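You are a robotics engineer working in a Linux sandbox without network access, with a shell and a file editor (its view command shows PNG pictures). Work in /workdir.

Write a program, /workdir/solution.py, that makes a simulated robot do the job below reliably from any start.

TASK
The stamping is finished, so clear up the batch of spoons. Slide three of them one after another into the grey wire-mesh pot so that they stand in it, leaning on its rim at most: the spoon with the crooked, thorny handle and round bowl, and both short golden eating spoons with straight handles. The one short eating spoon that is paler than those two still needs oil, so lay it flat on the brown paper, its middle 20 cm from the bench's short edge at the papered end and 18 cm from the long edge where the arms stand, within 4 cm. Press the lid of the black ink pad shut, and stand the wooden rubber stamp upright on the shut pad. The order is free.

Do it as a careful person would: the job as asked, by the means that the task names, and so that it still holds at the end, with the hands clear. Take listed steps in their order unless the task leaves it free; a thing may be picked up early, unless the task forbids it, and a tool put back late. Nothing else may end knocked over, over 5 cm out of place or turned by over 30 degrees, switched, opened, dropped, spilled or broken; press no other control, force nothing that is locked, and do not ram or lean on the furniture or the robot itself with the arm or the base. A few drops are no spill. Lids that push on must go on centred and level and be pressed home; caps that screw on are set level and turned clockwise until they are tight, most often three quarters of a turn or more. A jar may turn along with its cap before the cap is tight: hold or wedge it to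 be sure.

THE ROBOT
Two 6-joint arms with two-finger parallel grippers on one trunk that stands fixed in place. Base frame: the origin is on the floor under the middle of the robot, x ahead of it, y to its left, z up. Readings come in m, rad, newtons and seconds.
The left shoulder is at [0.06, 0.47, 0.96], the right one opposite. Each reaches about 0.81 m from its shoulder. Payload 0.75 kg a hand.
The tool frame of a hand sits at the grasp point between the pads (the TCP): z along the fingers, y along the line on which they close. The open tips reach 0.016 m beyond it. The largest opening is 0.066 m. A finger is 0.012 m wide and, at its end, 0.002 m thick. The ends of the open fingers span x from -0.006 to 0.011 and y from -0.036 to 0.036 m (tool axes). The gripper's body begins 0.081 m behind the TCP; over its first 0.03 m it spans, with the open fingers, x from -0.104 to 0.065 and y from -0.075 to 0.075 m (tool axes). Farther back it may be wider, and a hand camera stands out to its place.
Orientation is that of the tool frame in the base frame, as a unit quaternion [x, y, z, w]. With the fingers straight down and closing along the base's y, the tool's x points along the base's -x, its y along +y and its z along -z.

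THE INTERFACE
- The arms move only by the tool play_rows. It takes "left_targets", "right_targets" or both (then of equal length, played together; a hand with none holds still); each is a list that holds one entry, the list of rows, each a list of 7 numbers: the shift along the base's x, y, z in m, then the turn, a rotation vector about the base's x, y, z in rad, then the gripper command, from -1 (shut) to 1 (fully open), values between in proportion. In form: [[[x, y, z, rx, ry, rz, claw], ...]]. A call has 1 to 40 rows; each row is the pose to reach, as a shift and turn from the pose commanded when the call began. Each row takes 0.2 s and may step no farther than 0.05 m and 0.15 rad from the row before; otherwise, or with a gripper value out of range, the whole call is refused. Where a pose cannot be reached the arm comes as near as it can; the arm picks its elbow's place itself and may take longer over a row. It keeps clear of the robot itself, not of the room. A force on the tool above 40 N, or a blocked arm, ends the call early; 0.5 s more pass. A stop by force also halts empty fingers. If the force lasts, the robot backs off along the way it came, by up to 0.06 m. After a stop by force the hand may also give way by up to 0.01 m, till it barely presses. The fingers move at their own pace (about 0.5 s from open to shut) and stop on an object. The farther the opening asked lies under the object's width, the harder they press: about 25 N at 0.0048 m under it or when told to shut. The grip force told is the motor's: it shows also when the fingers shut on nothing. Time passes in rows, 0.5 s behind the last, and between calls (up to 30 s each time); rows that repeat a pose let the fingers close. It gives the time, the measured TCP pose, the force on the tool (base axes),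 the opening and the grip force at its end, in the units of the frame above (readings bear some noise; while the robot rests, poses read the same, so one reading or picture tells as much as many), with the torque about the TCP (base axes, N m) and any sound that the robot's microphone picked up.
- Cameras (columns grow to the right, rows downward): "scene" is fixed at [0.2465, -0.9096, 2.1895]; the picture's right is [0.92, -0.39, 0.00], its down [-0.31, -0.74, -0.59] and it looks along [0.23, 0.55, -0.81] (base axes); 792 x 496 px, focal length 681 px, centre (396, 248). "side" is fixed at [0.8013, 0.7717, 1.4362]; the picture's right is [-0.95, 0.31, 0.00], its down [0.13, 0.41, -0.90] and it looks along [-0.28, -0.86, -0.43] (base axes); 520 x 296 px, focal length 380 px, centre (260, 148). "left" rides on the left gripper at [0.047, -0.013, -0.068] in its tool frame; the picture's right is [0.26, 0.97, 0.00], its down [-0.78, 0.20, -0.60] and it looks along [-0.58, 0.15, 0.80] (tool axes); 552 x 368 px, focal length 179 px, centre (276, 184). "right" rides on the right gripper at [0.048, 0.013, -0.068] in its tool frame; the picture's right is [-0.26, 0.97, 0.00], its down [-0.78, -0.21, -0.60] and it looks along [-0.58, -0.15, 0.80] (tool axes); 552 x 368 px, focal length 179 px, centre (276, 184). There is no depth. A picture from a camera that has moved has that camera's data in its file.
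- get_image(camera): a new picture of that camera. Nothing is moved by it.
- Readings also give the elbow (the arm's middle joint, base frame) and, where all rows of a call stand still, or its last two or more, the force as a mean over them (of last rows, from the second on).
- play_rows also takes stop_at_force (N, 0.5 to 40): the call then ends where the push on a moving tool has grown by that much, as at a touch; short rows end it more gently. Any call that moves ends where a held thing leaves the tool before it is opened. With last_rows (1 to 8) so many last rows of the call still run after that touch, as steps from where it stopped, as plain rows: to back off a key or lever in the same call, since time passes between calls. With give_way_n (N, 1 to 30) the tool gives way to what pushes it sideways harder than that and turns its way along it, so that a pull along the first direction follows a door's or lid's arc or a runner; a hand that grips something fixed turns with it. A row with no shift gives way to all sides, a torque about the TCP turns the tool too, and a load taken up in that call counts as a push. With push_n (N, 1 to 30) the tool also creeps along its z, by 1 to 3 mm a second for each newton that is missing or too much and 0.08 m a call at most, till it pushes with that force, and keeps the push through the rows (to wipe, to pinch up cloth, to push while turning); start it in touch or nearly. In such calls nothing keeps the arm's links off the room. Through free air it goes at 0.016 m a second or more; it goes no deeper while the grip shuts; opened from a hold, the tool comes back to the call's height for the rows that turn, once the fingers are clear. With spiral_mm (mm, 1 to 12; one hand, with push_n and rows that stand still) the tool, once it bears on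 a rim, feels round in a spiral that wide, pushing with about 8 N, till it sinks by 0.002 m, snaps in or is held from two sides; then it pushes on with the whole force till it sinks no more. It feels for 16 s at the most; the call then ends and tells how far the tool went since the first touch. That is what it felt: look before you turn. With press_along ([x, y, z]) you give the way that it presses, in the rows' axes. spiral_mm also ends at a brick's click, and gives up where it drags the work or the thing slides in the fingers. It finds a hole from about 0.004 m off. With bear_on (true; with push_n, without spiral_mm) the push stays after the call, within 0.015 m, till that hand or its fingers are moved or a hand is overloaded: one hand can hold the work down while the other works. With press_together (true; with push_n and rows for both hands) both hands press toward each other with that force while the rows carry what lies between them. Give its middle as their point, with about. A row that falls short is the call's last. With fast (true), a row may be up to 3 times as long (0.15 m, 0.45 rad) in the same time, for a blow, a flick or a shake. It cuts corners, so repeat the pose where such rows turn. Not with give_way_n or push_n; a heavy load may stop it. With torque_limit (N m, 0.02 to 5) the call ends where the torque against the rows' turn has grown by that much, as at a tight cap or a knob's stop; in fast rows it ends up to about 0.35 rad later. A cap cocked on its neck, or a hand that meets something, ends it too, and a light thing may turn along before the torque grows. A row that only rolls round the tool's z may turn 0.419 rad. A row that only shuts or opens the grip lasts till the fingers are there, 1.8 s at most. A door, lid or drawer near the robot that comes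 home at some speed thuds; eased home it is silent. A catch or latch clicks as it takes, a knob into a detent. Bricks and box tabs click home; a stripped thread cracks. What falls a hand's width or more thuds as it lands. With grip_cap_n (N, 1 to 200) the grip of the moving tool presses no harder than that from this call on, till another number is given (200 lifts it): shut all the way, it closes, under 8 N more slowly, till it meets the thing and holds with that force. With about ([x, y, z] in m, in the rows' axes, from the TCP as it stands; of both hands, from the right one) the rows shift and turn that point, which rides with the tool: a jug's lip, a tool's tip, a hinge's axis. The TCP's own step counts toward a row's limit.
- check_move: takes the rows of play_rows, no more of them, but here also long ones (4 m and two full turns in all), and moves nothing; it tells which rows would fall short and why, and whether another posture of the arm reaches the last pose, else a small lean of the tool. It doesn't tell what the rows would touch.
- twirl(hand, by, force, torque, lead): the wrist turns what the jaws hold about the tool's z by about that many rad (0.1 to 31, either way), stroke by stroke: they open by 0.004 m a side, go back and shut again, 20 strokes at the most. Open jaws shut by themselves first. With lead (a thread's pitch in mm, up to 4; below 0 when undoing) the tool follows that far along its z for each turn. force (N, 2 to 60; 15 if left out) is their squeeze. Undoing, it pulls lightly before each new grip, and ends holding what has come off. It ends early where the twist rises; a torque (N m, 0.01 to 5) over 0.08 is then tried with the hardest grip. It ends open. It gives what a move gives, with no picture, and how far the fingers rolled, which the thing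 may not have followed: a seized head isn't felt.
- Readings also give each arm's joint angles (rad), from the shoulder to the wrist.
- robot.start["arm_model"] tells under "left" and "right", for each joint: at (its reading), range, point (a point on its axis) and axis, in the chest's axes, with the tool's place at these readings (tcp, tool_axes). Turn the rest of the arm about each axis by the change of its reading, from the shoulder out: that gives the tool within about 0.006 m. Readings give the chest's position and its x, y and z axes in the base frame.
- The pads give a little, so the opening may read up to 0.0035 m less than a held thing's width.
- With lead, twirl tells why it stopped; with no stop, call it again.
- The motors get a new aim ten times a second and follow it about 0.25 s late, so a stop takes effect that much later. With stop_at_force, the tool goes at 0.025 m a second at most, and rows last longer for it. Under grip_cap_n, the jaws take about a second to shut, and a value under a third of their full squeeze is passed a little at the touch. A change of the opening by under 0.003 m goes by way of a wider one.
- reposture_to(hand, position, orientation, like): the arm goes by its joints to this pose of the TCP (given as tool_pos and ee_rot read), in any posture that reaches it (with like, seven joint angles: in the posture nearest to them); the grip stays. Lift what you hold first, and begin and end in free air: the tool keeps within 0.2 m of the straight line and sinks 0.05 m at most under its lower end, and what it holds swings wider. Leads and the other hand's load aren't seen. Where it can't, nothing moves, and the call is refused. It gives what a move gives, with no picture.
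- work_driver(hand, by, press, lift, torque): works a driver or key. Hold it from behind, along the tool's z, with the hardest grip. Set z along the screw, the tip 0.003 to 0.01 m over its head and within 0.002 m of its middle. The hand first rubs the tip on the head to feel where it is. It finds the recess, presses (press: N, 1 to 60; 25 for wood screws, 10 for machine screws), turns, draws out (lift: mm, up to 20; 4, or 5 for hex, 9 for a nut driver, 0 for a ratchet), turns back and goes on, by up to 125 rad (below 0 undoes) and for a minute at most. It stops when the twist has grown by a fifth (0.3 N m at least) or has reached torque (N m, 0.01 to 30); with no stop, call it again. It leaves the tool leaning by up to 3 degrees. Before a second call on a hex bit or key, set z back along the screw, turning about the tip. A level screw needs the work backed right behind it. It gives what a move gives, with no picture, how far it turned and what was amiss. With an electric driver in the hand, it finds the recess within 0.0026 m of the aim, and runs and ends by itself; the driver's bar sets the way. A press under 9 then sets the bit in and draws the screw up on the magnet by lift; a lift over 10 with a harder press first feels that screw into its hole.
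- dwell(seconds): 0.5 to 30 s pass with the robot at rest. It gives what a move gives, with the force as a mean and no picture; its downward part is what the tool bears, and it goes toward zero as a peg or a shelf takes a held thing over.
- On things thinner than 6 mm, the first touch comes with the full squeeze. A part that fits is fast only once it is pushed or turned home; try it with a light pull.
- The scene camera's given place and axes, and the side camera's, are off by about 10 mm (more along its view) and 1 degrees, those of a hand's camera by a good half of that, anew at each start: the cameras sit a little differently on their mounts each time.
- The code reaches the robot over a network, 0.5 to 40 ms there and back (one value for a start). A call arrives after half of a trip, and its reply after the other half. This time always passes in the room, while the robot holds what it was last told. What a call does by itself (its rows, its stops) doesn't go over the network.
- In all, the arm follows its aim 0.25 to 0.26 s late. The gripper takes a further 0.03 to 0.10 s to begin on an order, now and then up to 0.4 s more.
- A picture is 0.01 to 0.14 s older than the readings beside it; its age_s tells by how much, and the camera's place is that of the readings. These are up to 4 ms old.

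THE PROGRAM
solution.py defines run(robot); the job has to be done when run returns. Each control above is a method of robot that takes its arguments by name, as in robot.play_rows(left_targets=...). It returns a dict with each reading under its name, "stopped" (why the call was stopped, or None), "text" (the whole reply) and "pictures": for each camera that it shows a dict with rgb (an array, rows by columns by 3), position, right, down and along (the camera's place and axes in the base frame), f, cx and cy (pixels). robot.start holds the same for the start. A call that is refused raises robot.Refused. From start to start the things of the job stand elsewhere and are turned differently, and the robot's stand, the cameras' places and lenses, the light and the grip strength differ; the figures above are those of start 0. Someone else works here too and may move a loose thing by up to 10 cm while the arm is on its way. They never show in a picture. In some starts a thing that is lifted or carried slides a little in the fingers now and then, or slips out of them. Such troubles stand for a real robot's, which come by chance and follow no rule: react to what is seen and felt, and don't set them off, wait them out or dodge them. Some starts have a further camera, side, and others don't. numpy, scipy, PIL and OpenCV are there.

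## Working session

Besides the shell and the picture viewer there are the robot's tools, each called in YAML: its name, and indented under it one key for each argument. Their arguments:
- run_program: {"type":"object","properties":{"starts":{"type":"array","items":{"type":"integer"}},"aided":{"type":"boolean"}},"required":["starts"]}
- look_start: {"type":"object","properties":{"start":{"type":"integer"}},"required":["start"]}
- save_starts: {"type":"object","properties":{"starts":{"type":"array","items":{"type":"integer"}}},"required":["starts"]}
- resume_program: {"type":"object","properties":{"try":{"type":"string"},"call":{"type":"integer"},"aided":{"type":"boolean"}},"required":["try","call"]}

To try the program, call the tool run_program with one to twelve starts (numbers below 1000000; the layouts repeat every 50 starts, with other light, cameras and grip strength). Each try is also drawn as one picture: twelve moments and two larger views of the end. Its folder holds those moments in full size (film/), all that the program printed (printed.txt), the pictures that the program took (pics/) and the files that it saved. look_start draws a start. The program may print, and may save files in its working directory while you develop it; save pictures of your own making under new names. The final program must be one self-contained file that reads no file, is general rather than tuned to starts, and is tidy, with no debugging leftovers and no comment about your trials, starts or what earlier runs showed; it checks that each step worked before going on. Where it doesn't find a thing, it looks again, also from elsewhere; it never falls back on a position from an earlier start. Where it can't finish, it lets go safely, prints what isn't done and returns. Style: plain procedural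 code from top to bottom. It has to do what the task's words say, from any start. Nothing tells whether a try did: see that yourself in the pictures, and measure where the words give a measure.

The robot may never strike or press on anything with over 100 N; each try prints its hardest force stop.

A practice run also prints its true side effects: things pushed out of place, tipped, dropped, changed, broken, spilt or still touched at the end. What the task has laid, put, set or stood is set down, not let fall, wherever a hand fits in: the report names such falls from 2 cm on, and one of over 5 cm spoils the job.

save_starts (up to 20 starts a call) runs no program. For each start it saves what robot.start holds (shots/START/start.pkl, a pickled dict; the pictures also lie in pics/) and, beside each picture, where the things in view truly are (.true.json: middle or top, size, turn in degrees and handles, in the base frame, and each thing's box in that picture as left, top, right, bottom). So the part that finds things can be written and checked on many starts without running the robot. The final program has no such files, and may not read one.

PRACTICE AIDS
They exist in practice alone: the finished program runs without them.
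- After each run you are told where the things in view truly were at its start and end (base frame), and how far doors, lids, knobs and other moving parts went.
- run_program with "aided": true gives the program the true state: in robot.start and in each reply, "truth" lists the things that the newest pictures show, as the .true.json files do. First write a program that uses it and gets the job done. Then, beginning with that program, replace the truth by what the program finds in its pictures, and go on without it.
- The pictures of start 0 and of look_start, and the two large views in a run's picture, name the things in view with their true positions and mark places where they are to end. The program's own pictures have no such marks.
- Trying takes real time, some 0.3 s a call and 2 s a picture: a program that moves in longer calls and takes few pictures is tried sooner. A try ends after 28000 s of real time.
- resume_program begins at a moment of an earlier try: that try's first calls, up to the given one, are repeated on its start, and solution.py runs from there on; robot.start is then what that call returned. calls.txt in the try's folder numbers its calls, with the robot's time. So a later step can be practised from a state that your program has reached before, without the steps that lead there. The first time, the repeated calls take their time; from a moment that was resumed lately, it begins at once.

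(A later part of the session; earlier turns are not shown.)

```bash
cd /workdir/dev && cat parts/10_head.py parts/25_shapes.py parts/30_move.py
```

```text
"""Clear up the spoons, shut the ink pad and stand the stamp on it.

The hands first calibrate themselves against the texture of the bench top. All things are then
found by fitting their shapes to the pictures, and each step is planned for reach and clearance,
carried out and checked. Lengths are in metres, angles in radians, places in the base frame.
"""
import itertools

import cv2
import numpy as np
from scipy.spatial.distance import cdist
from scipy.spatial.transform import Rotation

HANDS = ("right", "left")
BENCH_Z = 0.88
UP = np.array([0.0, 0.0, 1.0])
OPEN_GAP = 0.066
TIP = 0.016                     # how far the fingertips reach beyond the TCP
PINCH = np.array([0.0035, 0.0, 0.009])      # where in the tool frame the pads hold a small thing

ARM = {}                        # per hand: geometry, calibration and what it was last told
STATE = {"troubles": 0, "doubts": []}       # also the robot, its newest readings, the fixed camera and the bench map
WORLD = {}                      # the things as last seen


class Trouble(Exception):
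    """A step did not work out; the main loop looks again and decides anew."""


# ---------------------------------------------------------------- geometry

def rot_z(a):
    c, s = np.cos(a), np.sin(a)
    return np.array([[c, -s, 0.0], [s, c, 0.0], [0.0, 0.0, 1.0]])


def rot_y(a):
    c, s = np.cos(a), np.sin(a)
    return np.array([[c, 0.0, s], [0.0, 1.0, 0.0], [-s, 0.0, c]])


def rot_x(a):
    c, s = np.cos(a), np.sin(a)
    return np.array([[1.0, 0.0, 0.0], [0.0, c, -s], [0.0, s, c]])


def rot_vec(v):
    return cv2.Rodrigues(np.asarray(v, float))[0]


def turn_between(a, b):
    """The rotation vector that takes the axes a to the axes b."""
    return Rotation.from_matrix(b @ a.T).as_rotvec()


def wrap(a):
    return (a + np.pi) % (2 * np.pi) - np.pi


def length(v):
    return np.linalg.norm(v, axis=-1)


def heading(a):
    return np.array([np.cos(a), np.sin(a), 0.0])


def on_bench(xy, height=0.0):
    return np.array([xy[0], xy[1], BENCH_Z + height])


def tool_axes(azimuth, tilt, roll=0.0):
    """Fingers down, tilted so that they point toward the azimuth, then rolled about themselves."""
    return rot_z(azimuth) @ rot_y(np.pi - tilt) @ rot_z(roll)


def robust_fit(residuals, guess, expected, spread, scales):
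    """Gauss-Newton fit of x near expected +- spread; residuals beyond each scale in turn count less."""
    x = np.array(guess, float)
    for scale in scales:
        r = residuals(x)
        jac = np.stack([(residuals(x + 1e-5 * e) - r).ravel() / 1e-5 for e in np.eye(len(x))], 1)
        weight = np.repeat(1 / (1 + (length(r) / scale) ** 2) ** 2, r.shape[1]) / scale ** 2
        normal = jac.T @ (jac * weight[:, None]) + np.diag(1 / spread ** 2)
        x -= np.linalg.solve(normal, jac.T @ (weight * r.ravel()) + (x - expected) / spread ** 2)
    return x


def evolve(worths, low, high, tries, rounds):
    """Search a box at random, then breed the best finds; worths rates many points. Gives the best worth and point."""
    random = np.random.default_rng(STATE["troubles"])
    points = random.uniform(low, high, (tries, len(low)))
    values = worths(points)
    keep = np.argsort(-values)[:24]
    points, values = points[keep], values[keep]
    for _ in range(rounds):
        leads = points[np.argsort(-values)[random.integers(4, size=len(keep))]]
        steps = 0.6 * (leads - points + random.permutation(points) - random.permutation(points))
        trials = np.clip(points + steps * (random.random(points.shape) < 0.8), low, high)
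        new = worths(trials)
        points[new > values] = trials[new > values]
        values = np.maximum(values, new)
    return values.max(), points[values.argmax()]


# ---------------------------------------------------------------- kinematics

JOINTS = [0, 1, 3, 4, 5, 6]     # the readings list a dummy joint in third place


def set_up_arms(start):
    for hand in HANDS:
        model = start["arm_model"][hand]
        point = np.array(model["point"])
        upper = point[3] - point[1]
        ARM[hand] = {
            "shoulder": point[1] + start["chest position"],
            "mirror": np.sign(model["axis"][0][2]),
            "upper": length(upper),
            "bend": np.arcsin(np.cross(UP, upper) @ model["axis"][1] / length(upper)) - model["at"][1],
            "fore": length(point[5] - point[3]),
            "tool": length(model["tcp"] - point[5]),
            "range": np.array(model["range"])[JOINTS],
            "offset": np.zeros(6),          # true joint angles less their readings
            "slack": np.zeros(6),           # where in its friction band each joint stands, -1 to 1
            "sag": np.zeros(6),             # shift and turn from the tool's pose as read to its command
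            "grip": 1.0,
            "held": None,
        }
        ARM[hand]["told"] = forward(hand, read_joints(hand))


def arm_chain(hand, q):
    """Elbow, wrist, TCP and tool axes at the joint angles q."""
    arm = ARM[hand]
    waist = rot_z(arm["mirror"] * q[0])
    forearm = waist @ rot_y(q[1] + q[2])
    axes = forearm @ rot_z(arm["mirror"] * q[3]) @ rot_y(q[4]) @ rot_z(arm["mirror"] * q[5])
    elbow = arm["shoulder"] + arm["upper"] * (waist @ rot_y(q[1] + arm["bend"])[:, 2])
    wrist = elbow + arm["fore"] * forearm[:, 2]
    return elbow, wrist, wrist + arm["tool"] * axes[:, 2], axes


def forward(hand, q):
    return arm_chain(hand, q)[2:]


def inverse(hand, place, axes, spare=1.0):
    """Joint angles for a tool pose (elbow up, wrist bent down), or None if no spare reach is left."""
    arm = ARM[hand]
    w = place - arm["tool"] * axes[:, 2] - arm["shoulder"]
    cos_elbow = (w @ w - arm["upper"] ** 2 - arm["fore"] ** 2) / (2 * arm["upper"] * arm["fore"])
    if abs(cos_elbow) > 0.98 - 0.03 * spare:
        return None
    elbow = np.arccos(cos_elbow)
    azimuth = np.arctan2(w[1], w[0])
    lean = np.arctan2(np.hypot(w[0], w[1]), w[2]) - np.arctan2(
        arm["fore"] * np.sin(elbow), arm["upper"] + arm["fore"] * cos_elbow)
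    m = (rot_z(azimuth) @ rot_y(lean + elbow)).T @ axes
    q = np.array([azimuth, lean - arm["bend"], elbow + arm["bend"], np.arctan2(m[1, 2], m[0, 2]),
                  np.arccos(np.clip(m[2, 2], -1, 1)), np.arctan2(m[2, 1], -m[2, 0])])
    q[[0, 3, 5]] *= arm["mirror"]
    reading = q - arm["offset"]
    to_limit = min((reading - arm["range"][:, 0]).min(), (arm["range"][:, 1] - reading).min())
    return q if min(to_limit, q[4] - 0.2, 2.8 - abs(q[3])) > 0.04 + 0.1 * spare else None


def other_hand(hand):
    return HANDS[1 - HANDS.index(hand)]


def read_joints(hand):
    return np.array(STATE["readings"][hand + "_joint angles"])[JOINTS]


def joints(hand):
    return read_joints(hand) + ARM[hand]["offset"]


def tool_pose(hand):
    return forward(hand, joints(hand))


def finger_gap(hand):
    return STATE["readings"][hand + "_finger_gap"]


# ---------------------------------------------------------------- shapes

# A thing is a dict with its kind, place and axes. The origin is on its underside, and x points to a spoon's
# bowl, to the ink pad's hinge and along the stamp's block. Spoon outlines are rows of x, lower y, upper y in mm.
OUTLINE = {
    "eating spoon": np.array([
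        (-86, -3, 3), (-83, -7, 7), (-77, -8.5, 8.5), (-60, -8.2, 8.2), (-40, -7, 7), (0, -5, 5), (18, -4.5, 4.5),
        (24, -7, 7), (31, -12, 12), (40, -17, 17), (50, -19.7, 19.7), (60, -20, 20), (70, -18, 18),
        (78, -13.5, 13.5), (83, -8, 8), (86, -2, 2)]) / 1000,
    "thorn spoon": np.array([
        (-104, 3, 8), (-95, -2, 9), (-80, -4, 6), (-66, -5, 3), (-49, -5, 2), (-41, -5, 7), (-33, -4, 7),
        (-26, -4, 2), (-17, -2, 3), (-7, 2, 10), (2, 5, 15), (8, 5, 13), (14, 4, 9), (23, 1, 7), (31, -5, 7),
        (39, -4, 6), (46, -10, 10), (56, -20, 20), (66, -25, 25), (77, -27, 27), (88, -25, 25), (97, -18, 18),
        (102, -10, 10), (104, -3, 3)]) / 1000,
}
PROFILE = {     # rows of x, lower z, upper z
    "eating spoon": np.array([(-86, 1, 8), (20, 1, 9), (50, 2, 13), (70, 4, 13), (86, 9, 12)]) / 1000,
    "thorn spoon": np.array([(-104, 1, 12), (35, 1, 13), (65, 2, 18), (90, 5, 18), (104, 13, 17)]) / 1000,
}
SPOON_MIDDLE = {"eating spoon": 0.006, "thorn spoon": 0.008}      # height of the spoon's long axis
POT_RADIUS, POT_HEIGHT, POT_FLOOR = 0.039, 0.097, 0.004
PAD_HALF = np.array([0.034, 0.053])
PAD_HEIGHT, SHUT_HEIGHT = 0.014, 0.017
HINGE = np.array([0.037, 0.0, 0.009])
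LID_LENGTH = 0.072
STAMP_BALL, BALL_RADIUS = 0.062, 0.016
BOTTLE_RADIUS = 0.046
WORK_AREA = np.array([0.37, 0.8])       # from the bench's corner; what stands beyond is given a wide berth


def carried(thing, points):
    """Points, or spheres with their radius last, from a thing's own frame into the base frame."""
    points = np.array(points, float)
    points[..., :3] = thing["place"] + points[..., :3] @ thing["axes"].T
    return points


def ring(radius, z, count):
    angle = np.arange(count) * 2 * np.pi / count
    return np.c_[radius * np.cos(angle), radius * np.sin(angle), np.full(count, z)]


def spheres(points, radius):
    return np.c_[np.reshape(points, (-1, 3)), np.full(np.size(points) // 3, radius)]


def edges_at(table, x):
    return np.interp(x, table[:, 0], table[:, 1]), np.interp(x, table[:, 0], table[:, 2])


def spoon_spheres(kind):
    balls = []
    for x in np.arange(OUTLINE[kind][0, 0] + 0.005, OUTLINE[kind][-1, 0], 0.01):
        low, high = edges_at(OUTLINE[kind], x)
        spare = max((high - low) / 2 - 0.007, 0)
        for y in np.linspace(-spare, spare, int(spare / 0.007 + 1.75)) if spare > 0.002 else [0]:
            balls.append((x, (low + high) / 2 + y, SPOON_MIDDLE[kind], 0.007))
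    return np.array(balls)


def lid_point(angle, along, across=0.0, above=0.0):
    """A point of the lid in the pad's frame: along from the hinge, above its middle plane on the outer side."""
    return HINGE + rot_y(angle) @ np.array([-along, across, above + 0.003])


def lid_spheres(angle):
    return spheres([lid_point(angle, a, b) for a in (0.012, 0.028, 0.044, 0.056, 0.067)
                    for b in np.linspace(-0.05, 0.05, 11)], 0.005)


SPHERES = {
    "eating spoon": spoon_spheres("eating spoon"),
    "thorn spoon": spoon_spheres("thorn spoon"),
    "pot": np.vstack([spheres(ring(POT_RADIUS, POT_HEIGHT - 0.001, 40), 0.002)]
                     + [spheres(ring(POT_RADIUS, z, 20), 0.002) for z in np.arange(0.01, 0.09, 0.015)]),
    "pad": spheres(list(itertools.product((-0.027, -0.009, 0.009, 0.027), np.linspace(-0.046, 0.046, 7), [0.008])), 0.009),
    "stamp": np.array([(0, 0, STAMP_BALL, BALL_RADIUS), (0, 0, 0.035, 0.012), (-0.02, 0, 0.01, 0.015),
                       (0, 0, 0.01, 0.015), (0.02, 0, 0.01, 0.015)]),
    "bottle": np.vstack([spheres([(0, 0, z) for z in np.arange(0.02, 0.13, 0.025)], BOTTLE_RADIUS + 0.003),
                         spheres([(0, 0, 0.165)] + [(x, 0, 0.195) for x in np.arange(-0.02, 0.1, 0.02)], 0.022)]),
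    "clutter": np.vstack([spheres([(x, WORK_AREA[1] + 0.18, 0.1) for x in np.arange(0.05, 0.6, 0.08)], 0.12),
                          spheres([(WORK_AREA[0] + 0.04, y, 0.035) for y in np.arange(0.42, 0.9, 0.04)], 0.045)]),
}


def spheres_of(thing):
    own = SPHERES[thing["kind"]]
    return carried(thing, np.vstack([own, lid_spheres(thing["lid"])]) if thing["kind"] == "pad" else own)


def held_names():
    return [ARM[hand]["held"]["thing"]["name"] for hand in HANDS if ARM[hand]["held"]]


def thing_spheres(*left_out):
    """The spheres of all that stands on the bench, but for the things of these names."""
    standing = [spheres_of(thing) for name, thing in WORLD.items() if name not in (*left_out, *held_names())]
    return np.vstack(standing + [np.zeros((0, 4))])


def in_pot(thing):
    return thing["kind"] in OUTLINE and thing["axes"][2, 0] > 0.6


# The gripper in its tool frame, in mm. A finger's y counts from the face of its pad.
FINGER = np.array([(3.5, 2, 11, 5), (3, 3.5, 3, 6.5), (-2, 6, -8, 7), (8, 6, -8, 7), (-6, 9, -20, 8.5), (9, 9, -20, 8.5),
                   (-10, 11, -35, 10.5), (11, 11, -35, 10.5), (-14, 12, -52, 13), (14, 12, -52, 13)]) / 1000
BODY = np.array([(0, -58, -84, 23), (0, -32, -84, 25), (0, 0, -92, 34), (0, 32, -84, 25), (0, 58, -84, 23),
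                 (46, -10, -82, 18), (46, 10, -82, 18), (-20, 0, -115, 33), (-68, 0, -113, 30), (-95, 0, -113, 30),
                 (0, 0, -150, 38), (0, 0, -190, 40), (0, 0, -225, 38)]) / 1000


def gripper_spheres(place, axes, gap):
    finger = FINGER + (0, gap / 2, 0, 0)
    return carried({"place": place, "axes": axes}, np.vstack([finger, finger * (1, -1, 1, 1), BODY]))


def arm_spheres(hand, q, gap):
    """The fingers, then the gripper's body and the forearm."""
    elbow, wrist, place, axes = arm_chain(hand, q)
    return np.vstack([gripper_spheres(place, axes, gap), spheres(np.linspace(wrist, elbow, 7)[1:], 0.045)])


def in_hand(held, place, axes):
    """The held thing as it lies when the tool has this pose."""
    return dict(held["thing"], place=place + axes @ held["place"], axes=axes @ held["axes"])


def hold_of(thing, place, axes):
    return {"thing": thing, "place": axes.T @ (thing["place"] - place), "axes": axes.T @ thing["axes"]}


def tool_for(held, place, axes):
    """The tool pose that gives the held thing this pose."""
    tool = axes @ held["axes"].T
    return place - tool @ held["place"], tool


def near(these, those, reach):
    """Those of the first spheres that come within reach of the box round the second."""
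    low, high = (those[:, :3] - those[:, 3:]).min(0), (those[:, :3] + those[:, 3:]).max(0)
    return these[np.maximum(low - these[:, :3], these[:, :3] - high).max(1) < these[:, 3] + reach]


def room_between(these, those, most=0.05):
    those = near(those, these, most)
    these = near(these, those, most) if len(those) else those
    return min(most, (cdist(these[:, :3], those[:, :3]) - these[:, 3:] - those[:, 3]).min(initial=most))


def height_of(balls):
    return (balls[:, 2] - balls[:, 3]).min() - BENCH_Z


def loaded_spheres(hand, q, gap):
    held = ARM[hand]["held"]
    return np.vstack([arm_spheres(hand, q, gap)] + ([spheres_of(in_hand(held, *forward(hand, q)))] if held else []))


def travel_room(hand, q, gap, obstacles):
    """How far the arm and its load are from the things and from the low clutter on the bench."""
    balls = loaded_spheres(hand, q, gap)
    return min(room_between(balls, obstacles), 0.4 * (height_of(balls) - 0.015))


# ---------------------------------------------------------------- moving

FRICTION = np.array([0.0025, 0.018, 0.01, 0.004, 0.005, 0.003])    # how far each joint trails its command


def steps_between(hand, a, b, shift, turn):
    """Joint angles from a (left out) to b, in steps that move the tool by shift and turn at most."""
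    path = np.array([a, b])
    while True:
        places, axes = (np.array(column) for column in zip(*(forward(hand, q) for q in path)))
        angles = np.arccos(np.clip(((axes[1:] * axes[:-1]).sum((1, 2)) - 1) / 2, -1, 1))
        excess = max(length(np.diff(places, axis=0)).max() / shift, angles.max() / turn)
        if excess <= 1:
            return list(path[1:])
        path = np.linspace(a, b, int((len(path) - 1) * excess) + 2)


def poses_between(a, b, shift, turn):
    """Tool poses along the straight line from a (left out) to b, in steps of shift and turn at most."""
    whole = turn_between(a[1], b[1])
    count = int(max(length(b[0] - a[0]) / shift, length(whole) / turn)) + 1
    return [(a[0] + share * (b[0] - a[0]), rot_vec(share * whole) @ a[1]) for share in np.arange(1, count + 1) / count]


def led(hand, reading):
    """The tool pose with each joint led by its friction and by the arm's weight."""
    elbow, wrist = (length((point - ARM[hand]["shoulder"])[:2]) for point in arm_chain(hand, reading)[:2])
    weight = np.array([0, wrist, wrist - elbow, 0, 0, 0])
    return forward(hand, reading + ARM[hand]["slack"] * FRICTION - 0.04 * weight)


def command_for(hand, reading):
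    """The tool pose to ask for so that the joints come to these readings."""
    place, axes = led(hand, reading)
    return place + ARM[hand]["sag"][:3], rot_vec(ARM[hand]["sag"][3:]) @ axes


def send(hand, commands):
    """Play tool poses as rows. A stop is a trouble, unless it only tells that a thing already given up has left."""
    arm = ARM[hand]
    while commands:
        place, axes = arm["told"]
        commands = [pose for a, b in zip([arm["told"]] + commands, commands) for pose in poses_between(a, b, 0.049, 0.135)]
        rows = []
        while len(rows) < min(len(commands), 40) and (not rows or length(rows[-1][3:6]) < 1.3):
            goal, goal_axes = arm["told"] = commands[len(rows)]
            rows.append([float(v) for v in (*(goal - place), *turn_between(axes, goal_axes), arm["grip"])])
        reply = STATE["readings"] = STATE["robot"].play_rows(**{hand + "_targets": [rows]})
        played = len(rows)
        if reply["stopped"]:
            arm["slack"] = np.zeros(6)
            arm["told"] = command_for(hand, read_joints(hand))
            if arm["held"] or "left the tool" not in reply["stopped"]:
                raise Trouble("the %s arm was stopped: %s" % (hand, reply["stopped"]))
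            played = np.argmin([length(pose[0] - arm["told"][0]) for pose in commands[:played]]) + 1
        commands = commands[played:]


def follow(hand, path, touching=False):
    """Move through true joint angles; in free air, learn from where the move ends how far the arm now sags."""
    arm = ARM[hand]
    commands = []
    for before, q in zip([joints(hand)] + path, path):
        arm["slack"] = np.clip(arm["slack"] + (q - before) / 0.002, -1, 1)
        commands.append(command_for(hand, q - arm["offset"]))
    send(hand, commands)
    if not touching:
        place, axes = led(hand, read_joints(hand))
        arm["sag"] = np.r_[arm["told"][0] - place, turn_between(axes, arm["told"][1])]


def line_path(hand, start, goal, step):
    """Joint angles along the straight line between two tool poses, or None if it leaves the reach."""
    path = [inverse(hand, *pose, 0.0) for pose in poses_between(start, goal, step, 4 * step)]
    return None if any(q is None for q in path) else path


def glide(hand, place, axes, step=0.015, touching=False):
    """Move the tool along a straight line, by step a row."""
    path = line_path(hand, tool_pose(hand), (place, axes), step)
    if path is None:
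        raise Trouble("the %s arm cannot reach its goal" % hand)
    follow(hand, path, touching)


def lower(hand, place, axes):
    """Come down to a tool pose in ever shorter moves, so that the joints' play is taken up before the last."""
    for height in (0.025, 0.009):
        glide(hand, place + height * UP, axes)
    for _ in range(3):
        glide(hand, place, axes, 0.005)
        miss = tool_pose(hand)[0] - place
        if abs(miss[2]) < 0.0018 and length(miss) < 0.004:
            break


def set_gap(hand, gap):
    ARM[hand]["grip"] = 2 * gap / OPEN_GAP - 1
    send(hand, [ARM[hand]["told"]] * 2)


def hand_spheres(hand):
    """The spheres of an arm and its load where they now are."""
    return loaded_spheres(hand, joints(hand), finger_gap(hand))


def way_through(hand, corners, turn):
    return corners[:1] + [q for a, b in zip(corners, corners[1:]) for q in steps_between(hand, a, b, 0.04, turn)]


def rate_way(hand, corners, gap, obstacles):
    """What a way lacks in room and height, and how far a load strays from the direct line, where it might fall."""
    balls = np.array([loaded_spheres(hand, q, gap) for q in way_through(hand, corners, 0.3)])
    rooms, heights = np.array([(room_between(pose, obstacles), height_of(pose)) for pose in balls]).T
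    tips = balls[:, 0, :3]
    from_ends = length(tips[:, None] - tips[[0, -1]])
    wanted = np.minimum((rooms[[0, -1]] + 0.15 * from_ends).min(1), 0.03)
    lacking = max((wanted - rooms).max(), 0.4 * (min(*heights[[0, -1]], 0.09) - heights.min()))
    aside = cdist(tips[:, :2], np.linspace(*tips[[0, -1], :2], 20)).min(1).max()
    straying = aside + tips[:, 2].max() - tips[[0, -1], 2].max() if ARM[hand]["held"] else 0
    return -lacking - 0.1 * max(straying - 0.05, 0), rooms.min() - min(*rooms[[0, -1]], 0.004)


def travel(hand, goal, gap=None):
    """Go to the joint angles goal through free air: over an arch or, if that does not suit, by a detour."""
    if goal is None:
        raise Trouble("the %s arm cannot reach its goal" % hand)
    start = joints(hand)
    obstacles = np.vstack([thing_spheres(), hand_spheres(other_hand(hand))])

    def rate(x):
        return rate_way(hand, [start, x[:6], x[6:], goal], max(finger_gap(hand), gap or 0), obstacles)

    options = []
    for rise, share in itertools.product(np.arange(0, 0.61, 0.1), (0.35, 0.0)):
        corners = (start + np.outer((share, 1 - share), goal - start) - (0, rise, 0, 0, 0, 0)).ravel()
        options.append((*rate(corners), corners))
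        if options[-1][0] > -0.002:
            break
    if max(worth for worth, _, _ in options) < -0.008:
        low, high = np.minimum(start, goal), np.maximum(start, goal)
        low = np.clip((-3, -0.9, 0.5, -2.6, 0.35, -2.9), low - (0.3, 0.7, 0.4, 0.2, 0.5, 0.2), low)
        high = np.clip((3, 1.0, 2.2, 2.6, 2.0, 2.9), high, high + 0.3)
        options.append(best_choice(rate, np.tile(low, 2), np.tile(high, 2), 360))
    _, spare, corners = max(options, key=lambda option: option[0])
    if spare < -0.005:
        raise Trouble("no free way was found for the %s arm" % hand)
    if gap is not None:
        ARM[hand]["grip"] = 2 * gap / OPEN_GAP - 1
    path = way_through(hand, [start, corners[:6], corners[6:], goal], 0.125)
    follow(hand, [start + share * (path[1] - start) for share in (0.1, 0.45)] + path[1:] + [goal] * 2)
```

```bash
cd /workdir/dev && cat parts/50_plan.py parts/60_steps.py
```

```text
# ---------------------------------------------------------------- planning

# A plan is a dict: the thing's name, the hand, the choice of numbers that sets its poses, and the least room it leaves.
UNFIT = -1.0                    # the worth of a pose that cannot be reached
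SPOON_GAP = 0.042               # the opening with which a spoon is approached
LETTING_GAP = {"eating spoon": 0.033, "thorn spoon": 0.026}
MOST_LEAN = {"eating spoon": 0.1, "thorn spoon": 0.3}      # leaning farther, the upper finger slides off the handle
NECK = 0.02                     # x of the place on a spoon where it is best held
HOVER = 0.07
OILING_SPOT = np.array([0.18, 0.20])        # from the bench's corner


def merit(room, enough=0.02):
    """Room to spare counts in full up to about enough, and hardly beyond."""
    return enough * np.tanh(room / enough) if room > 0 else 2 * room


def best_choice(rate, low, high, tries):
    """The best worth, room and choice within a box; rate gives a choice's worth and room."""
    x = evolve(lambda points: np.array([rate(x)[0] for x in points]), low, high, tries, tries // 24)[1]
    return (*rate(x), x)


def best_plan(thing, rate, low, high, tries):
    options = {hand: best_choice(lambda x: rate(hand, x), low, high, tries) for hand in HANDS}
    hand = max(HANDS, key=lambda hand: options[hand][0])
    return {"name": thing["name"], "hand": hand, "room": options[hand][1], "choice": options[hand][2]}


def room_along(hand, poses, gap, obstacles):
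    """The least room and spare reach of the arm over tool poses that it passes in one go; UNFIT if it cannot."""
    path = []
    for place, axes in poses:
        path.append(inverse(hand, place, axes, 0.3 if ARM[hand]["held"] else 1.0))
        if path[-1] is None or abs(path[-1] - path[0]).max() > 1.2:
            return UNFIT
    balls = np.array([arm_spheres(hand, q, gap) for q in path])
    body = balls[:, 2 * len(FINGER):].reshape(-1, 4)
    return min(room_between(balls.reshape(-1, 4), obstacles), 0.4 * height_of(body), 0.06 * (np.min(path, 0)[2] - 0.38))


def raised(pose, height):
    return pose[0] + height * UP, pose[1]


def backed_off(pose):
    return pose[0] - 0.045 * pose[1][:, 2] + 0.015 * UP, pose[1]


def room_down_to(hand, pose, gap, obstacles):
    return room_along(hand, [raised(pose, height) for height in (0, 0.03, HOVER)], gap, obstacles)


def off_bench(place, axes):
    """The tool pose, raised as far as it takes to keep the fingertips just off the bench and the paper."""
    tips = place + np.array(list(itertools.product((-0.001, 0.0085), (-0.014, 0.014), [TIP]))) @ axes.T
    return place + max(BENCH_Z + 0.003 - tips[:, 2].min(), 0) * UP, axes


def spoon_grasp(spoon, flip, pitch, lean, skew=0.0, x=NECK):
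    """A tool pose across a lying spoon's handle at x; pitch points the fingers toward the handle's end."""
    before, y, after = np.mean(edges_at(OUTLINE[spoon["kind"]], x + np.array([-0.016, 0, 0.016])), 0)
    along = spoon["axes"] @ (0.032, after - before, 0)
    axes = rot_z(np.arctan2(along[1], along[0]) + skew) @ rot_x(lean) @ rot_y(np.pi + pitch) @ rot_z(np.pi * (flip > 0))
    pinch = carried(spoon, (x, y, SPOON_MIDDLE[spoon["kind"]]))
    return off_bench(pinch - axes @ PINCH - 0.01 * UP, axes)


def spoon_in_pot(kind, azimuth, lean, spin, out, aside, lift=0.0):
    """The pose of a spoon that leans toward the azimuth; its handle's end is out and aside from the pot's middle."""
    axes = rot_z(azimuth) @ rot_y(lean - np.pi / 2) @ rot_x(spin)
    foot = WORLD["pot"]["place"] + rot_z(azimuth) @ (out, aside, POT_FLOOR + lift)
    end = OUTLINE[kind][0]
    return foot - axes @ (end[0], end[1:].mean(), SPOON_MIDDLE[kind]), axes


def way_into_pot(held, azimuth, lean, spin, out, aside, lift):
    """Tool poses from above the pot down to where the spoon is let go."""
    way = []
    for share in (1.0, 0.75, 0.5, 0.25, 0.0):
        foot = np.array([out, aside]) * (1 - 0.6 * share)
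        height = lift + share * (POT_HEIGHT + 0.015 - lift)
        way.append(tool_for(held, *spoon_in_pot(held["thing"]["kind"], azimuth, lean, spin, *foot, height)))
    return way


POT_CHOICES = [-np.pi, 0.13, -1.1, -0.028, -0.016, 0.003], [np.pi, 0.6, 1.1, 0.018, 0.016, 0.014]


def rate_potting(hand, held, choice, obstacles):
    """Besides room, this favours a spoon set down near the wall and leaning away, so that the next can follow."""
    azimuth, lean, spin, out, _, lift = choice
    way = way_into_pot(held, *choice)
    room = room_along(hand, way[::2] + [backed_off(way[-1])], LETTING_GAP[held["thing"]["kind"]], obstacles)
    if room == UNFIT:
        return UNFIT, UNFIT
    spoon = np.array([spheres_of(in_hand(held, *pose)) for pose in way])
    entering = room_between(spoon[:3].reshape(-1, 4), obstacles)
    inside = room_between(spoon[3:].reshape(-1, 4), obstacles)
    return (1.5 * merit(room, 0.012) + merit(entering) + merit(inside, 0.006) + 0.35 * out - 0.4 * lift
            + 0.005 * np.cos(azimuth) - 0.003 * spin ** 2 + 0.02 * min(lean, 0.2)), min(room, entering + 0.005)


def laid(held, spot, yaw):
    """The tool pose that sets the held thing down at a spot as it was picked up, but turned by yaw."""
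    thing = held["thing"]
    return off_bench(*tool_for(held, np.r_[spot, thing["place"][2] + 0.001], rot_z(yaw) @ thing["axes"]))


def rate_laying(hand, held, spot, yaw, obstacles):
    pose = laid(held, spot, yaw)
    room = room_down_to(hand, pose, SPOON_GAP, obstacles)
    free = room_between(spheres_of(in_hand(held, *pose)), obstacles)
    return merit(room) + 1.5 * merit(free), min(room, free)


OILING_CHOICES = [-0.015, -0.015, -np.pi], [0.015, 0.015, np.pi]


def rate_oiling(hand, held, choice, obstacles):
    worth, room = rate_laying(hand, held, STATE["corner"] + OILING_SPOT + choice[:2], choice[2], obstacles)
    return worth - 0.4 * length(choice[:2]), room


ASIDE_CHOICES = [-0.15, -0.15, -np.pi, -1, -1], [0.15, 0.15, np.pi, 1, 1]


def rate_aside(hand, held, choice, obstacles):
    """A free spot near the front of the bench is sought, where either hand can take a spoon by its neck."""
    spot = held["thing"]["place"][:2] + choice[:2]
    worth, room = rate_laying(hand, held, spot, choice[2], obstacles)
    thing = in_hand(held, *laid(held, spot, choice[2]))
    extent = spheres_of(thing)[:, :2] - STATE["corner"]
    beyond = max(0.02 - extent.min(), (extent + 0.07 - WORK_AREA).max(), 0)
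    if thing["kind"] in OUTLINE:
        grasp = spoon_grasp(thing, choice[3], 0.4, 0)
        worth += merit(max(room_down_to(HANDS[int(choice[4] > 0)], grasp, SPOON_GAP, obstacles), -0.05), 0.03)
    return worth - beyond - 0.03 * length(choice[:2]) - 0.001 * abs(choice[2]), room - beyond


def plan_spoon(spoon):
    """The hand and grasp that suit both picking a spoon up and what is then done with it."""
    obstacles = thing_spheres(spoon["name"])
    rate_end, (low, high) = (rate_oiling, OILING_CHOICES) if spoon["name"] == "pale spoon" else (rate_potting, POT_CHOICES)

    def rate(hand, x):
        grasp = spoon_grasp(spoon, *x[:3])
        room = room_down_to(hand, grasp, SPOON_GAP, obstacles)
        if room < -0.01:
            return 2 * UNFIT + room, room
        worth, end_room = rate_end(hand, hold_of(spoon, *grasp), x[3:], obstacles)
        return worth + 1.5 * merit(room) - 0.06 * x[2] ** 2 - 0.01 * x[1] ** 2, min(room, end_room)

    lean = MOST_LEAN[spoon["kind"]]
    plan = best_plan(spoon, rate, [-1, -0.5, -lean] + low, [1, 0.75, lean] + high, 1200)
    return dict(plan, choice=plan["choice"][:3])


def plan_shift(spoon):
    """Any grasp along the handle, if need be askew, with which an awkwardly lying spoon can be moved aside."""
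    obstacles = thing_spheres(spoon["name"])

    def rate(hand, x):
        room = room_down_to(hand, spoon_grasp(spoon, *x), SPOON_GAP, obstacles)
        return merit(room, 0.012) - 0.02 * x[2] ** 2 - 0.003 * x[1] ** 2 - 0.012 * x[3] ** 2 - 0.5 * (x[4] - NECK) ** 2, room

    lean, end = 1.2 * MOST_LEAN[spoon["kind"]], OUTLINE[spoon["kind"]][0, 0] + 0.018
    return dict(best_plan(spoon, rate, [-1, -0.9, -lean, -0.7, end], [1, 0.9, lean, 0.7, NECK], 1500), aside=True)


def way_of_lid(pad, across, azimuth, tilt, roll):
    """Tool poses that bring the shut fingertips down behind the lid and then along its arc onto the pad."""
    axes = tool_axes(azimuth, tilt, roll)
    points = [lid_point(pad["lid"], 0.056, across, 0.026)]
    points += [lid_point(angle, 0.056, across, 0.003 + 0.003 * np.sin(angle)) for angle in np.linspace(pad["lid"], 0, 8)]
    way = [(carried(pad, point) - axes @ (PINCH[0], 0, TIP), axes) for point in points]
    return [raised(way[0], 0.06)] + way


def plan_lid(pad):
    everything, others = thing_spheres(), thing_spheres("pad")

    def rate(hand, x):
        way = way_of_lid(pad, *x)
        behind = room_along(hand, [way[0], raised(way[1], 0.02), way[1]], 0, everything)
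        if behind == UNFIT:
            return 2 * UNFIT, UNFIT
        pushing = room_along(hand, way[1::2], 0, others)
        return merit(behind) + merit(pushing) - 0.02 * x[2] ** 2 - 3 * x[0] ** 2, min(behind, pushing)

    return best_plan(pad, rate, [-0.04, -np.pi, 0, -np.pi], [0.04, np.pi, 0.7, np.pi], 600)


def stamp_grasp(stamp, azimuth, tilt, roll):
    axes = tool_axes(azimuth, tilt, roll)
    return off_bench(carried(stamp, (0, 0, STAMP_BALL)) - axes @ (0.003, 0, 0.003), axes)


def stamp_on_pad(held, yaw):
    return tool_for(held, carried(WORLD["pad"], (0, 0, SHUT_HEIGHT)), rot_z(yaw))


def rate_standing(hand, held, choice, obstacles):
    pose = stamp_on_pad(held, choice[0])
    room = room_down_to(hand, pose, OPEN_GAP, obstacles)
    return merit(room) - 0.002 * abs(inverse(hand, *pose, 0.0) - joints(hand)).max() if room > UNFIT else UNFIT, room


def plan_stamp(stamp):
    obstacles = thing_spheres("stamp")

    def rate(hand, x):
        grasp = stamp_grasp(stamp, *x[:3])
        closing = grasp[1][:, 1]
        room = room_down_to(hand, grasp, OPEN_GAP, obstacles)
        end_room = room_down_to(hand, stamp_on_pad(hold_of(stamp, *grasp), x[3]), OPEN_GAP, obstacles)
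        askew = closing[2] ** 2 + (closing @ stamp["axes"][:, 2]) ** 2
        return merit(room) + merit(end_room) - 0.02 * x[1] ** 2 - 0.1 * askew, min(room, end_room)

    plan = best_plan(stamp, rate, [-np.pi, 0, -np.pi, -np.pi], [np.pi, 0.9, np.pi, np.pi], 900)
    return dict(plan, choice=plan["choice"][:3])


SIGHT = np.array([-np.sin(0.3), 0.0, np.cos(0.3)])     # the line of sight, in tool axes, that is clearest of the fingers


def viewpoint(hand, target, steep, distance, busy=()):
    """Joint angles from which the hand sees the target from about this elevation and distance, clear of busy spheres."""
    others = np.vstack([hand_spheres(other_hand(hand)), *busy]) + (0, 0, 0, 0.02)
    obstacles = np.vstack([thing_spheres(), others])
    blocking = others[length(others[:, :3] - target) > 0.1]

    def pose(x):
        axes = tool_axes(*x[:3])
        return target - x[3] * axes @ SIGHT - axes @ ARM[hand]["mount"][0], axes

    def rate(x):
        place, axes = pose(x)
        q = inverse(hand, place, axes)
        if q is None:
            return UNFIT, UNFIT
        sight = axes @ SIGHT
        line = spheres(target - np.linspace(0.05, x[3], 12)[:, None] * sight, 0.02)
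        room = travel_room(hand, q, OPEN_GAP, obstacles)
        stretch = max(q[1] - 0.6, 0) + max(0.7 - q[2], 0)
        return (3 * merit(room) + 0.5 * merit(room_between(line, blocking)) - 0.1 * abs(x[3] - distance) - 0.1 * stretch
                - 0.05 * (np.arcsin(-sight[2]) - steep) ** 2 - 0.002 * abs(q - joints(hand)).max()), room

    _, room, x = best_choice(rate, [-np.pi, 0, -np.pi, distance], [np.pi, 1.3, np.pi, 0.7], 480)
    return inverse(hand, *pose(x)) if room > 0.01 else REST


# ---------------------------------------------------------------- the steps of the job

AMPLE_ROOM, LEAST_ROOM = 0.006, -0.003
EMPTY_GAP = 0.003               # shut fingers that read less than this hold nothing


def approach(hand, thing, pose_for, gap):
    """Hover over the pose that the thing calls for, look at it again and give that pose anew."""
    rest(other_hand(hand))
    before = pose_for(thing)
    travel(hand, inverse(hand, *raised(before, HOVER), 0.0), gap)
    refind(thing, [look(hand)])
    pose = pose_for(thing)
    if length(pose[0] - before[0]) > 0.015 or length(turn_between(before[1], pose[1])) > 0.2:
        raise Trouble("the %s is no longer where it was" % thing["name"])
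    STATE["doubts"] = []
    return pose


def shut_lid(plan):
    hand, pad = plan["hand"], WORLD["pad"]
    approach(hand, pad, lambda _: raised(way_of_lid(pad, *plan["choice"])[0], -HOVER), OPEN_GAP / 2)
    way = way_of_lid(pad, *plan["choice"])
    ARM[hand]["grip"] = -1.0
    glide(hand, *way[0])
    glide(hand, *way[1])
    follow(hand, [q for a, b in zip(way[1:], way[2:]) for q in line_path(hand, a, b, 0.007) or []], touching=True)
    glide(hand, *raised(way[-1], -0.005), 0.003, touching=True)
    stands_over = (tool_pose(hand)[0] - way[-1][0])[2]
    glide(hand, *raised(way[-1], HOVER))
    set_gap(hand, OPEN_GAP)
    pad["lid"] = 0.0
    views = [look(hand)]
    refind(pad, views)
    pad.update(fit_lid(pad, views))
    if not is_done("pad") or stands_over > 0.012:
        raise Trouble("the lid has not shut")


def check_hold(hand):
    if finger_gap(hand) < EMPTY_GAP:
        raise Trouble("the %s is not in the %s hand" % (ARM[hand]["held"]["thing"]["name"], hand))


def pick_up(plan):
    hand, thing = plan["hand"], WORLD[plan["name"]]
    grasp_at, gap = (stamp_grasp, OPEN_GAP) if thing["kind"] == "stamp" else (spoon_grasp, SPOON_GAP)
    grasp = approach(hand, thing, lambda _: grasp_at(thing, *plan["choice"]), gap)
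    lower(hand, *grasp)
    set_gap(hand, 0)
    ARM[hand]["held"] = dict(hold_of(thing, *tool_pose(hand)), aside=plan.get("aside"), troubles=STATE["troubles"])
    check_hold(hand)
    glide(hand, *raised(grasp, 0.045))
    check_hold(hand)


def let_go(hand, gap):
    check_hold(hand)
    held = ARM[hand]["held"]
    held["thing"].update(in_hand(held, *tool_pose(hand)), seen=False)
    ARM[hand]["held"] = None
    set_gap(hand, gap)


def choose(hand, rate, choices, tries):
    """The best choice for setting the held thing down, and the room that it leaves."""
    held, obstacles = ARM[hand]["held"], thing_spheres()
    _, room, choice = best_choice(lambda x: rate(hand, held, x, obstacles), *choices, tries)
    if room < LEAST_ROOM:
        raise Trouble("no way was found to set the %s down" % held["thing"]["name"])
    return room, choice


def line_up(hand, goal, height, way_for, rate, choices):
    """Bring the held thing over its goal while the other hand watches both; gives the tool's way down from there."""
    held, watcher = ARM[hand]["held"], other_hand(hand)
    for _ in range(5):
        rest(watcher)
        room, choice = choose(hand, rate, choices, 900)
        way = way_for(held, *choice)
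        travel(hand, inverse(hand, *raised(way[0], 0.01), 0.0))
        glide(hand, *way[0])
        check_hold(hand)
        busy = [gripper_spheres(*pose, OPEN_GAP) for pose in way + [backed_off(way[-1])]]
        move_to(watcher, viewpoint(watcher, goal["place"] + height * UP, 0.6, 0.2 + 0.8 * height, busy))
        views = [look(watcher), look(hand), look("scene")]
        refind_held(hand, views)
        hiding = spheres_of(in_hand(held, *tool_pose(hand)))
        refind(goal, [blot_out(view, hiding) for view in views])
        before, way = way[0], way_for(held, *choice)
        close = length(way[0][0] - before[0]) < 0.02 and length(turn_between(way[0][1], before[1])) < 0.35
        if close and rate(hand, held, choice, thing_spheres())[1] > min(room - 0.002, AMPLE_ROOM / 2):
            return way
    raise Trouble("the %s could not be lined up with the %s" % (held["thing"]["name"], goal["name"]))


def side_views(hand):
    """What the other hand and the fixed camera see, but for this hand and its load."""
    return [blot_out(look(camera), hand_spheres(hand)) for camera in (other_hand(hand), "scene")]


def slide_into_pot(hand):
    spoon, pot, watcher = ARM[hand]["held"]["thing"], WORLD["pot"], other_hand(hand)
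    way = line_up(hand, pot, 0.15, way_into_pot, rate_potting, POT_CHOICES)
    glide(hand, *way[0])
    for pose in way[1:]:
        glide(hand, *pose, 0.01, touching=True)
        if (tool_pose(hand)[0] - pose[0])[2] > 0.014:
            break
    if (tool_pose(hand)[0] - way[-1][0])[2] > 0.025 or not stays_put(pot, side_views(hand)):
        glide(hand, *way[0])
        raise Trouble("the %s did not go down into the pot" % spoon["name"])
    let_go(hand, LETTING_GAP[spoon["kind"]])
    glide(hand, *backed_off(tool_pose(hand)))
    views = [look(watcher)]
    rest(watcher)
    move_to(hand, viewpoint(hand, pot["place"] + 0.08 * UP, np.pi / 2, 0.3))
    views += [look(hand), look("scene")]
    refind(pot, views)
    refind_in_pot(spoon, views)


def lay_down(hand, spot, yaw):
    thing = ARM[hand]["held"]["thing"]
    pose, resting = laid(ARM[hand]["held"], spot, yaw), dict(thing)
    travel(hand, inverse(hand, *raised(pose, 0.045), 0.0))
    check_hold(hand)
    look(hand)
    lower(hand, *pose)
    let_go(hand, OPEN_GAP if thing["kind"] == "stamp" else SPOON_GAP)
    thing.update(place=np.r_[spot, resting["place"][2]], axes=rot_z(yaw) @ resting["axes"])
    glide(hand, *raised(pose, HOVER))
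    refind(thing, [look(hand)])


def lay_for_oiling(hand):
    _, choice = choose(hand, rate_oiling, OILING_CHOICES, 480)
    lay_down(hand, STATE["corner"] + OILING_SPOT + choice[:2], choice[2])


def put_aside(hand):
    _, choice = choose(hand, rate_aside, ASIDE_CHOICES, 1500)
    lay_down(hand, ARM[hand]["held"]["thing"]["place"][:2] + choice[:2], choice[2])


def way_onto_pad(held, yaw):
    return [raised(stamp_on_pad(held, yaw), height) for height in (0.035, 0)]


def stand_on_pad(hand):
    stamp, pad = WORLD["stamp"], WORLD["pad"]
    pose = line_up(hand, pad, 0.06, way_onto_pad, rate_standing, ([-np.pi], [np.pi]))[-1]
    lower(hand, *raised(pose, 0.005))
    if not stays_put(pad, side_views(hand)):
        raise Trouble("the pad is no longer under the stamp")
    glide(hand, *raised(pose, -0.002), 0.004, touching=True)
    let_go(hand, OPEN_GAP)
    stamp.update(place=carried(pad, (0, 0, SHUT_HEIGHT)), axes=rot_z(np.arctan2(*stamp["axes"][1::-1, 0])))
    glide(hand, *raised(pose, HOVER))
    views = [look(other_hand(hand)), look(hand)]
    rest(other_hand(hand))
    refind(stamp, views)


def withdraw(hand):
    """After a trouble: note a load that is lost, and take a hand that is among the things out from there."""
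    arm = ARM[hand]
    if arm["held"] and finger_gap(hand) >= EMPTY_GAP:
        set_gap(hand, 0)
    if arm["held"] and finger_gap(hand) < EMPTY_GAP:
        arm["held"]["thing"]["seen"] = False
        arm["held"] = None
    if travel_room(hand, joints(hand), finger_gap(hand), thing_spheres()) < 0.01:
        pose = tool_pose(hand)
        follow(hand, line_path(hand, pose, raised(pose, 0.1) if arm["held"] else backed_off(pose), 0.015) or [])
```

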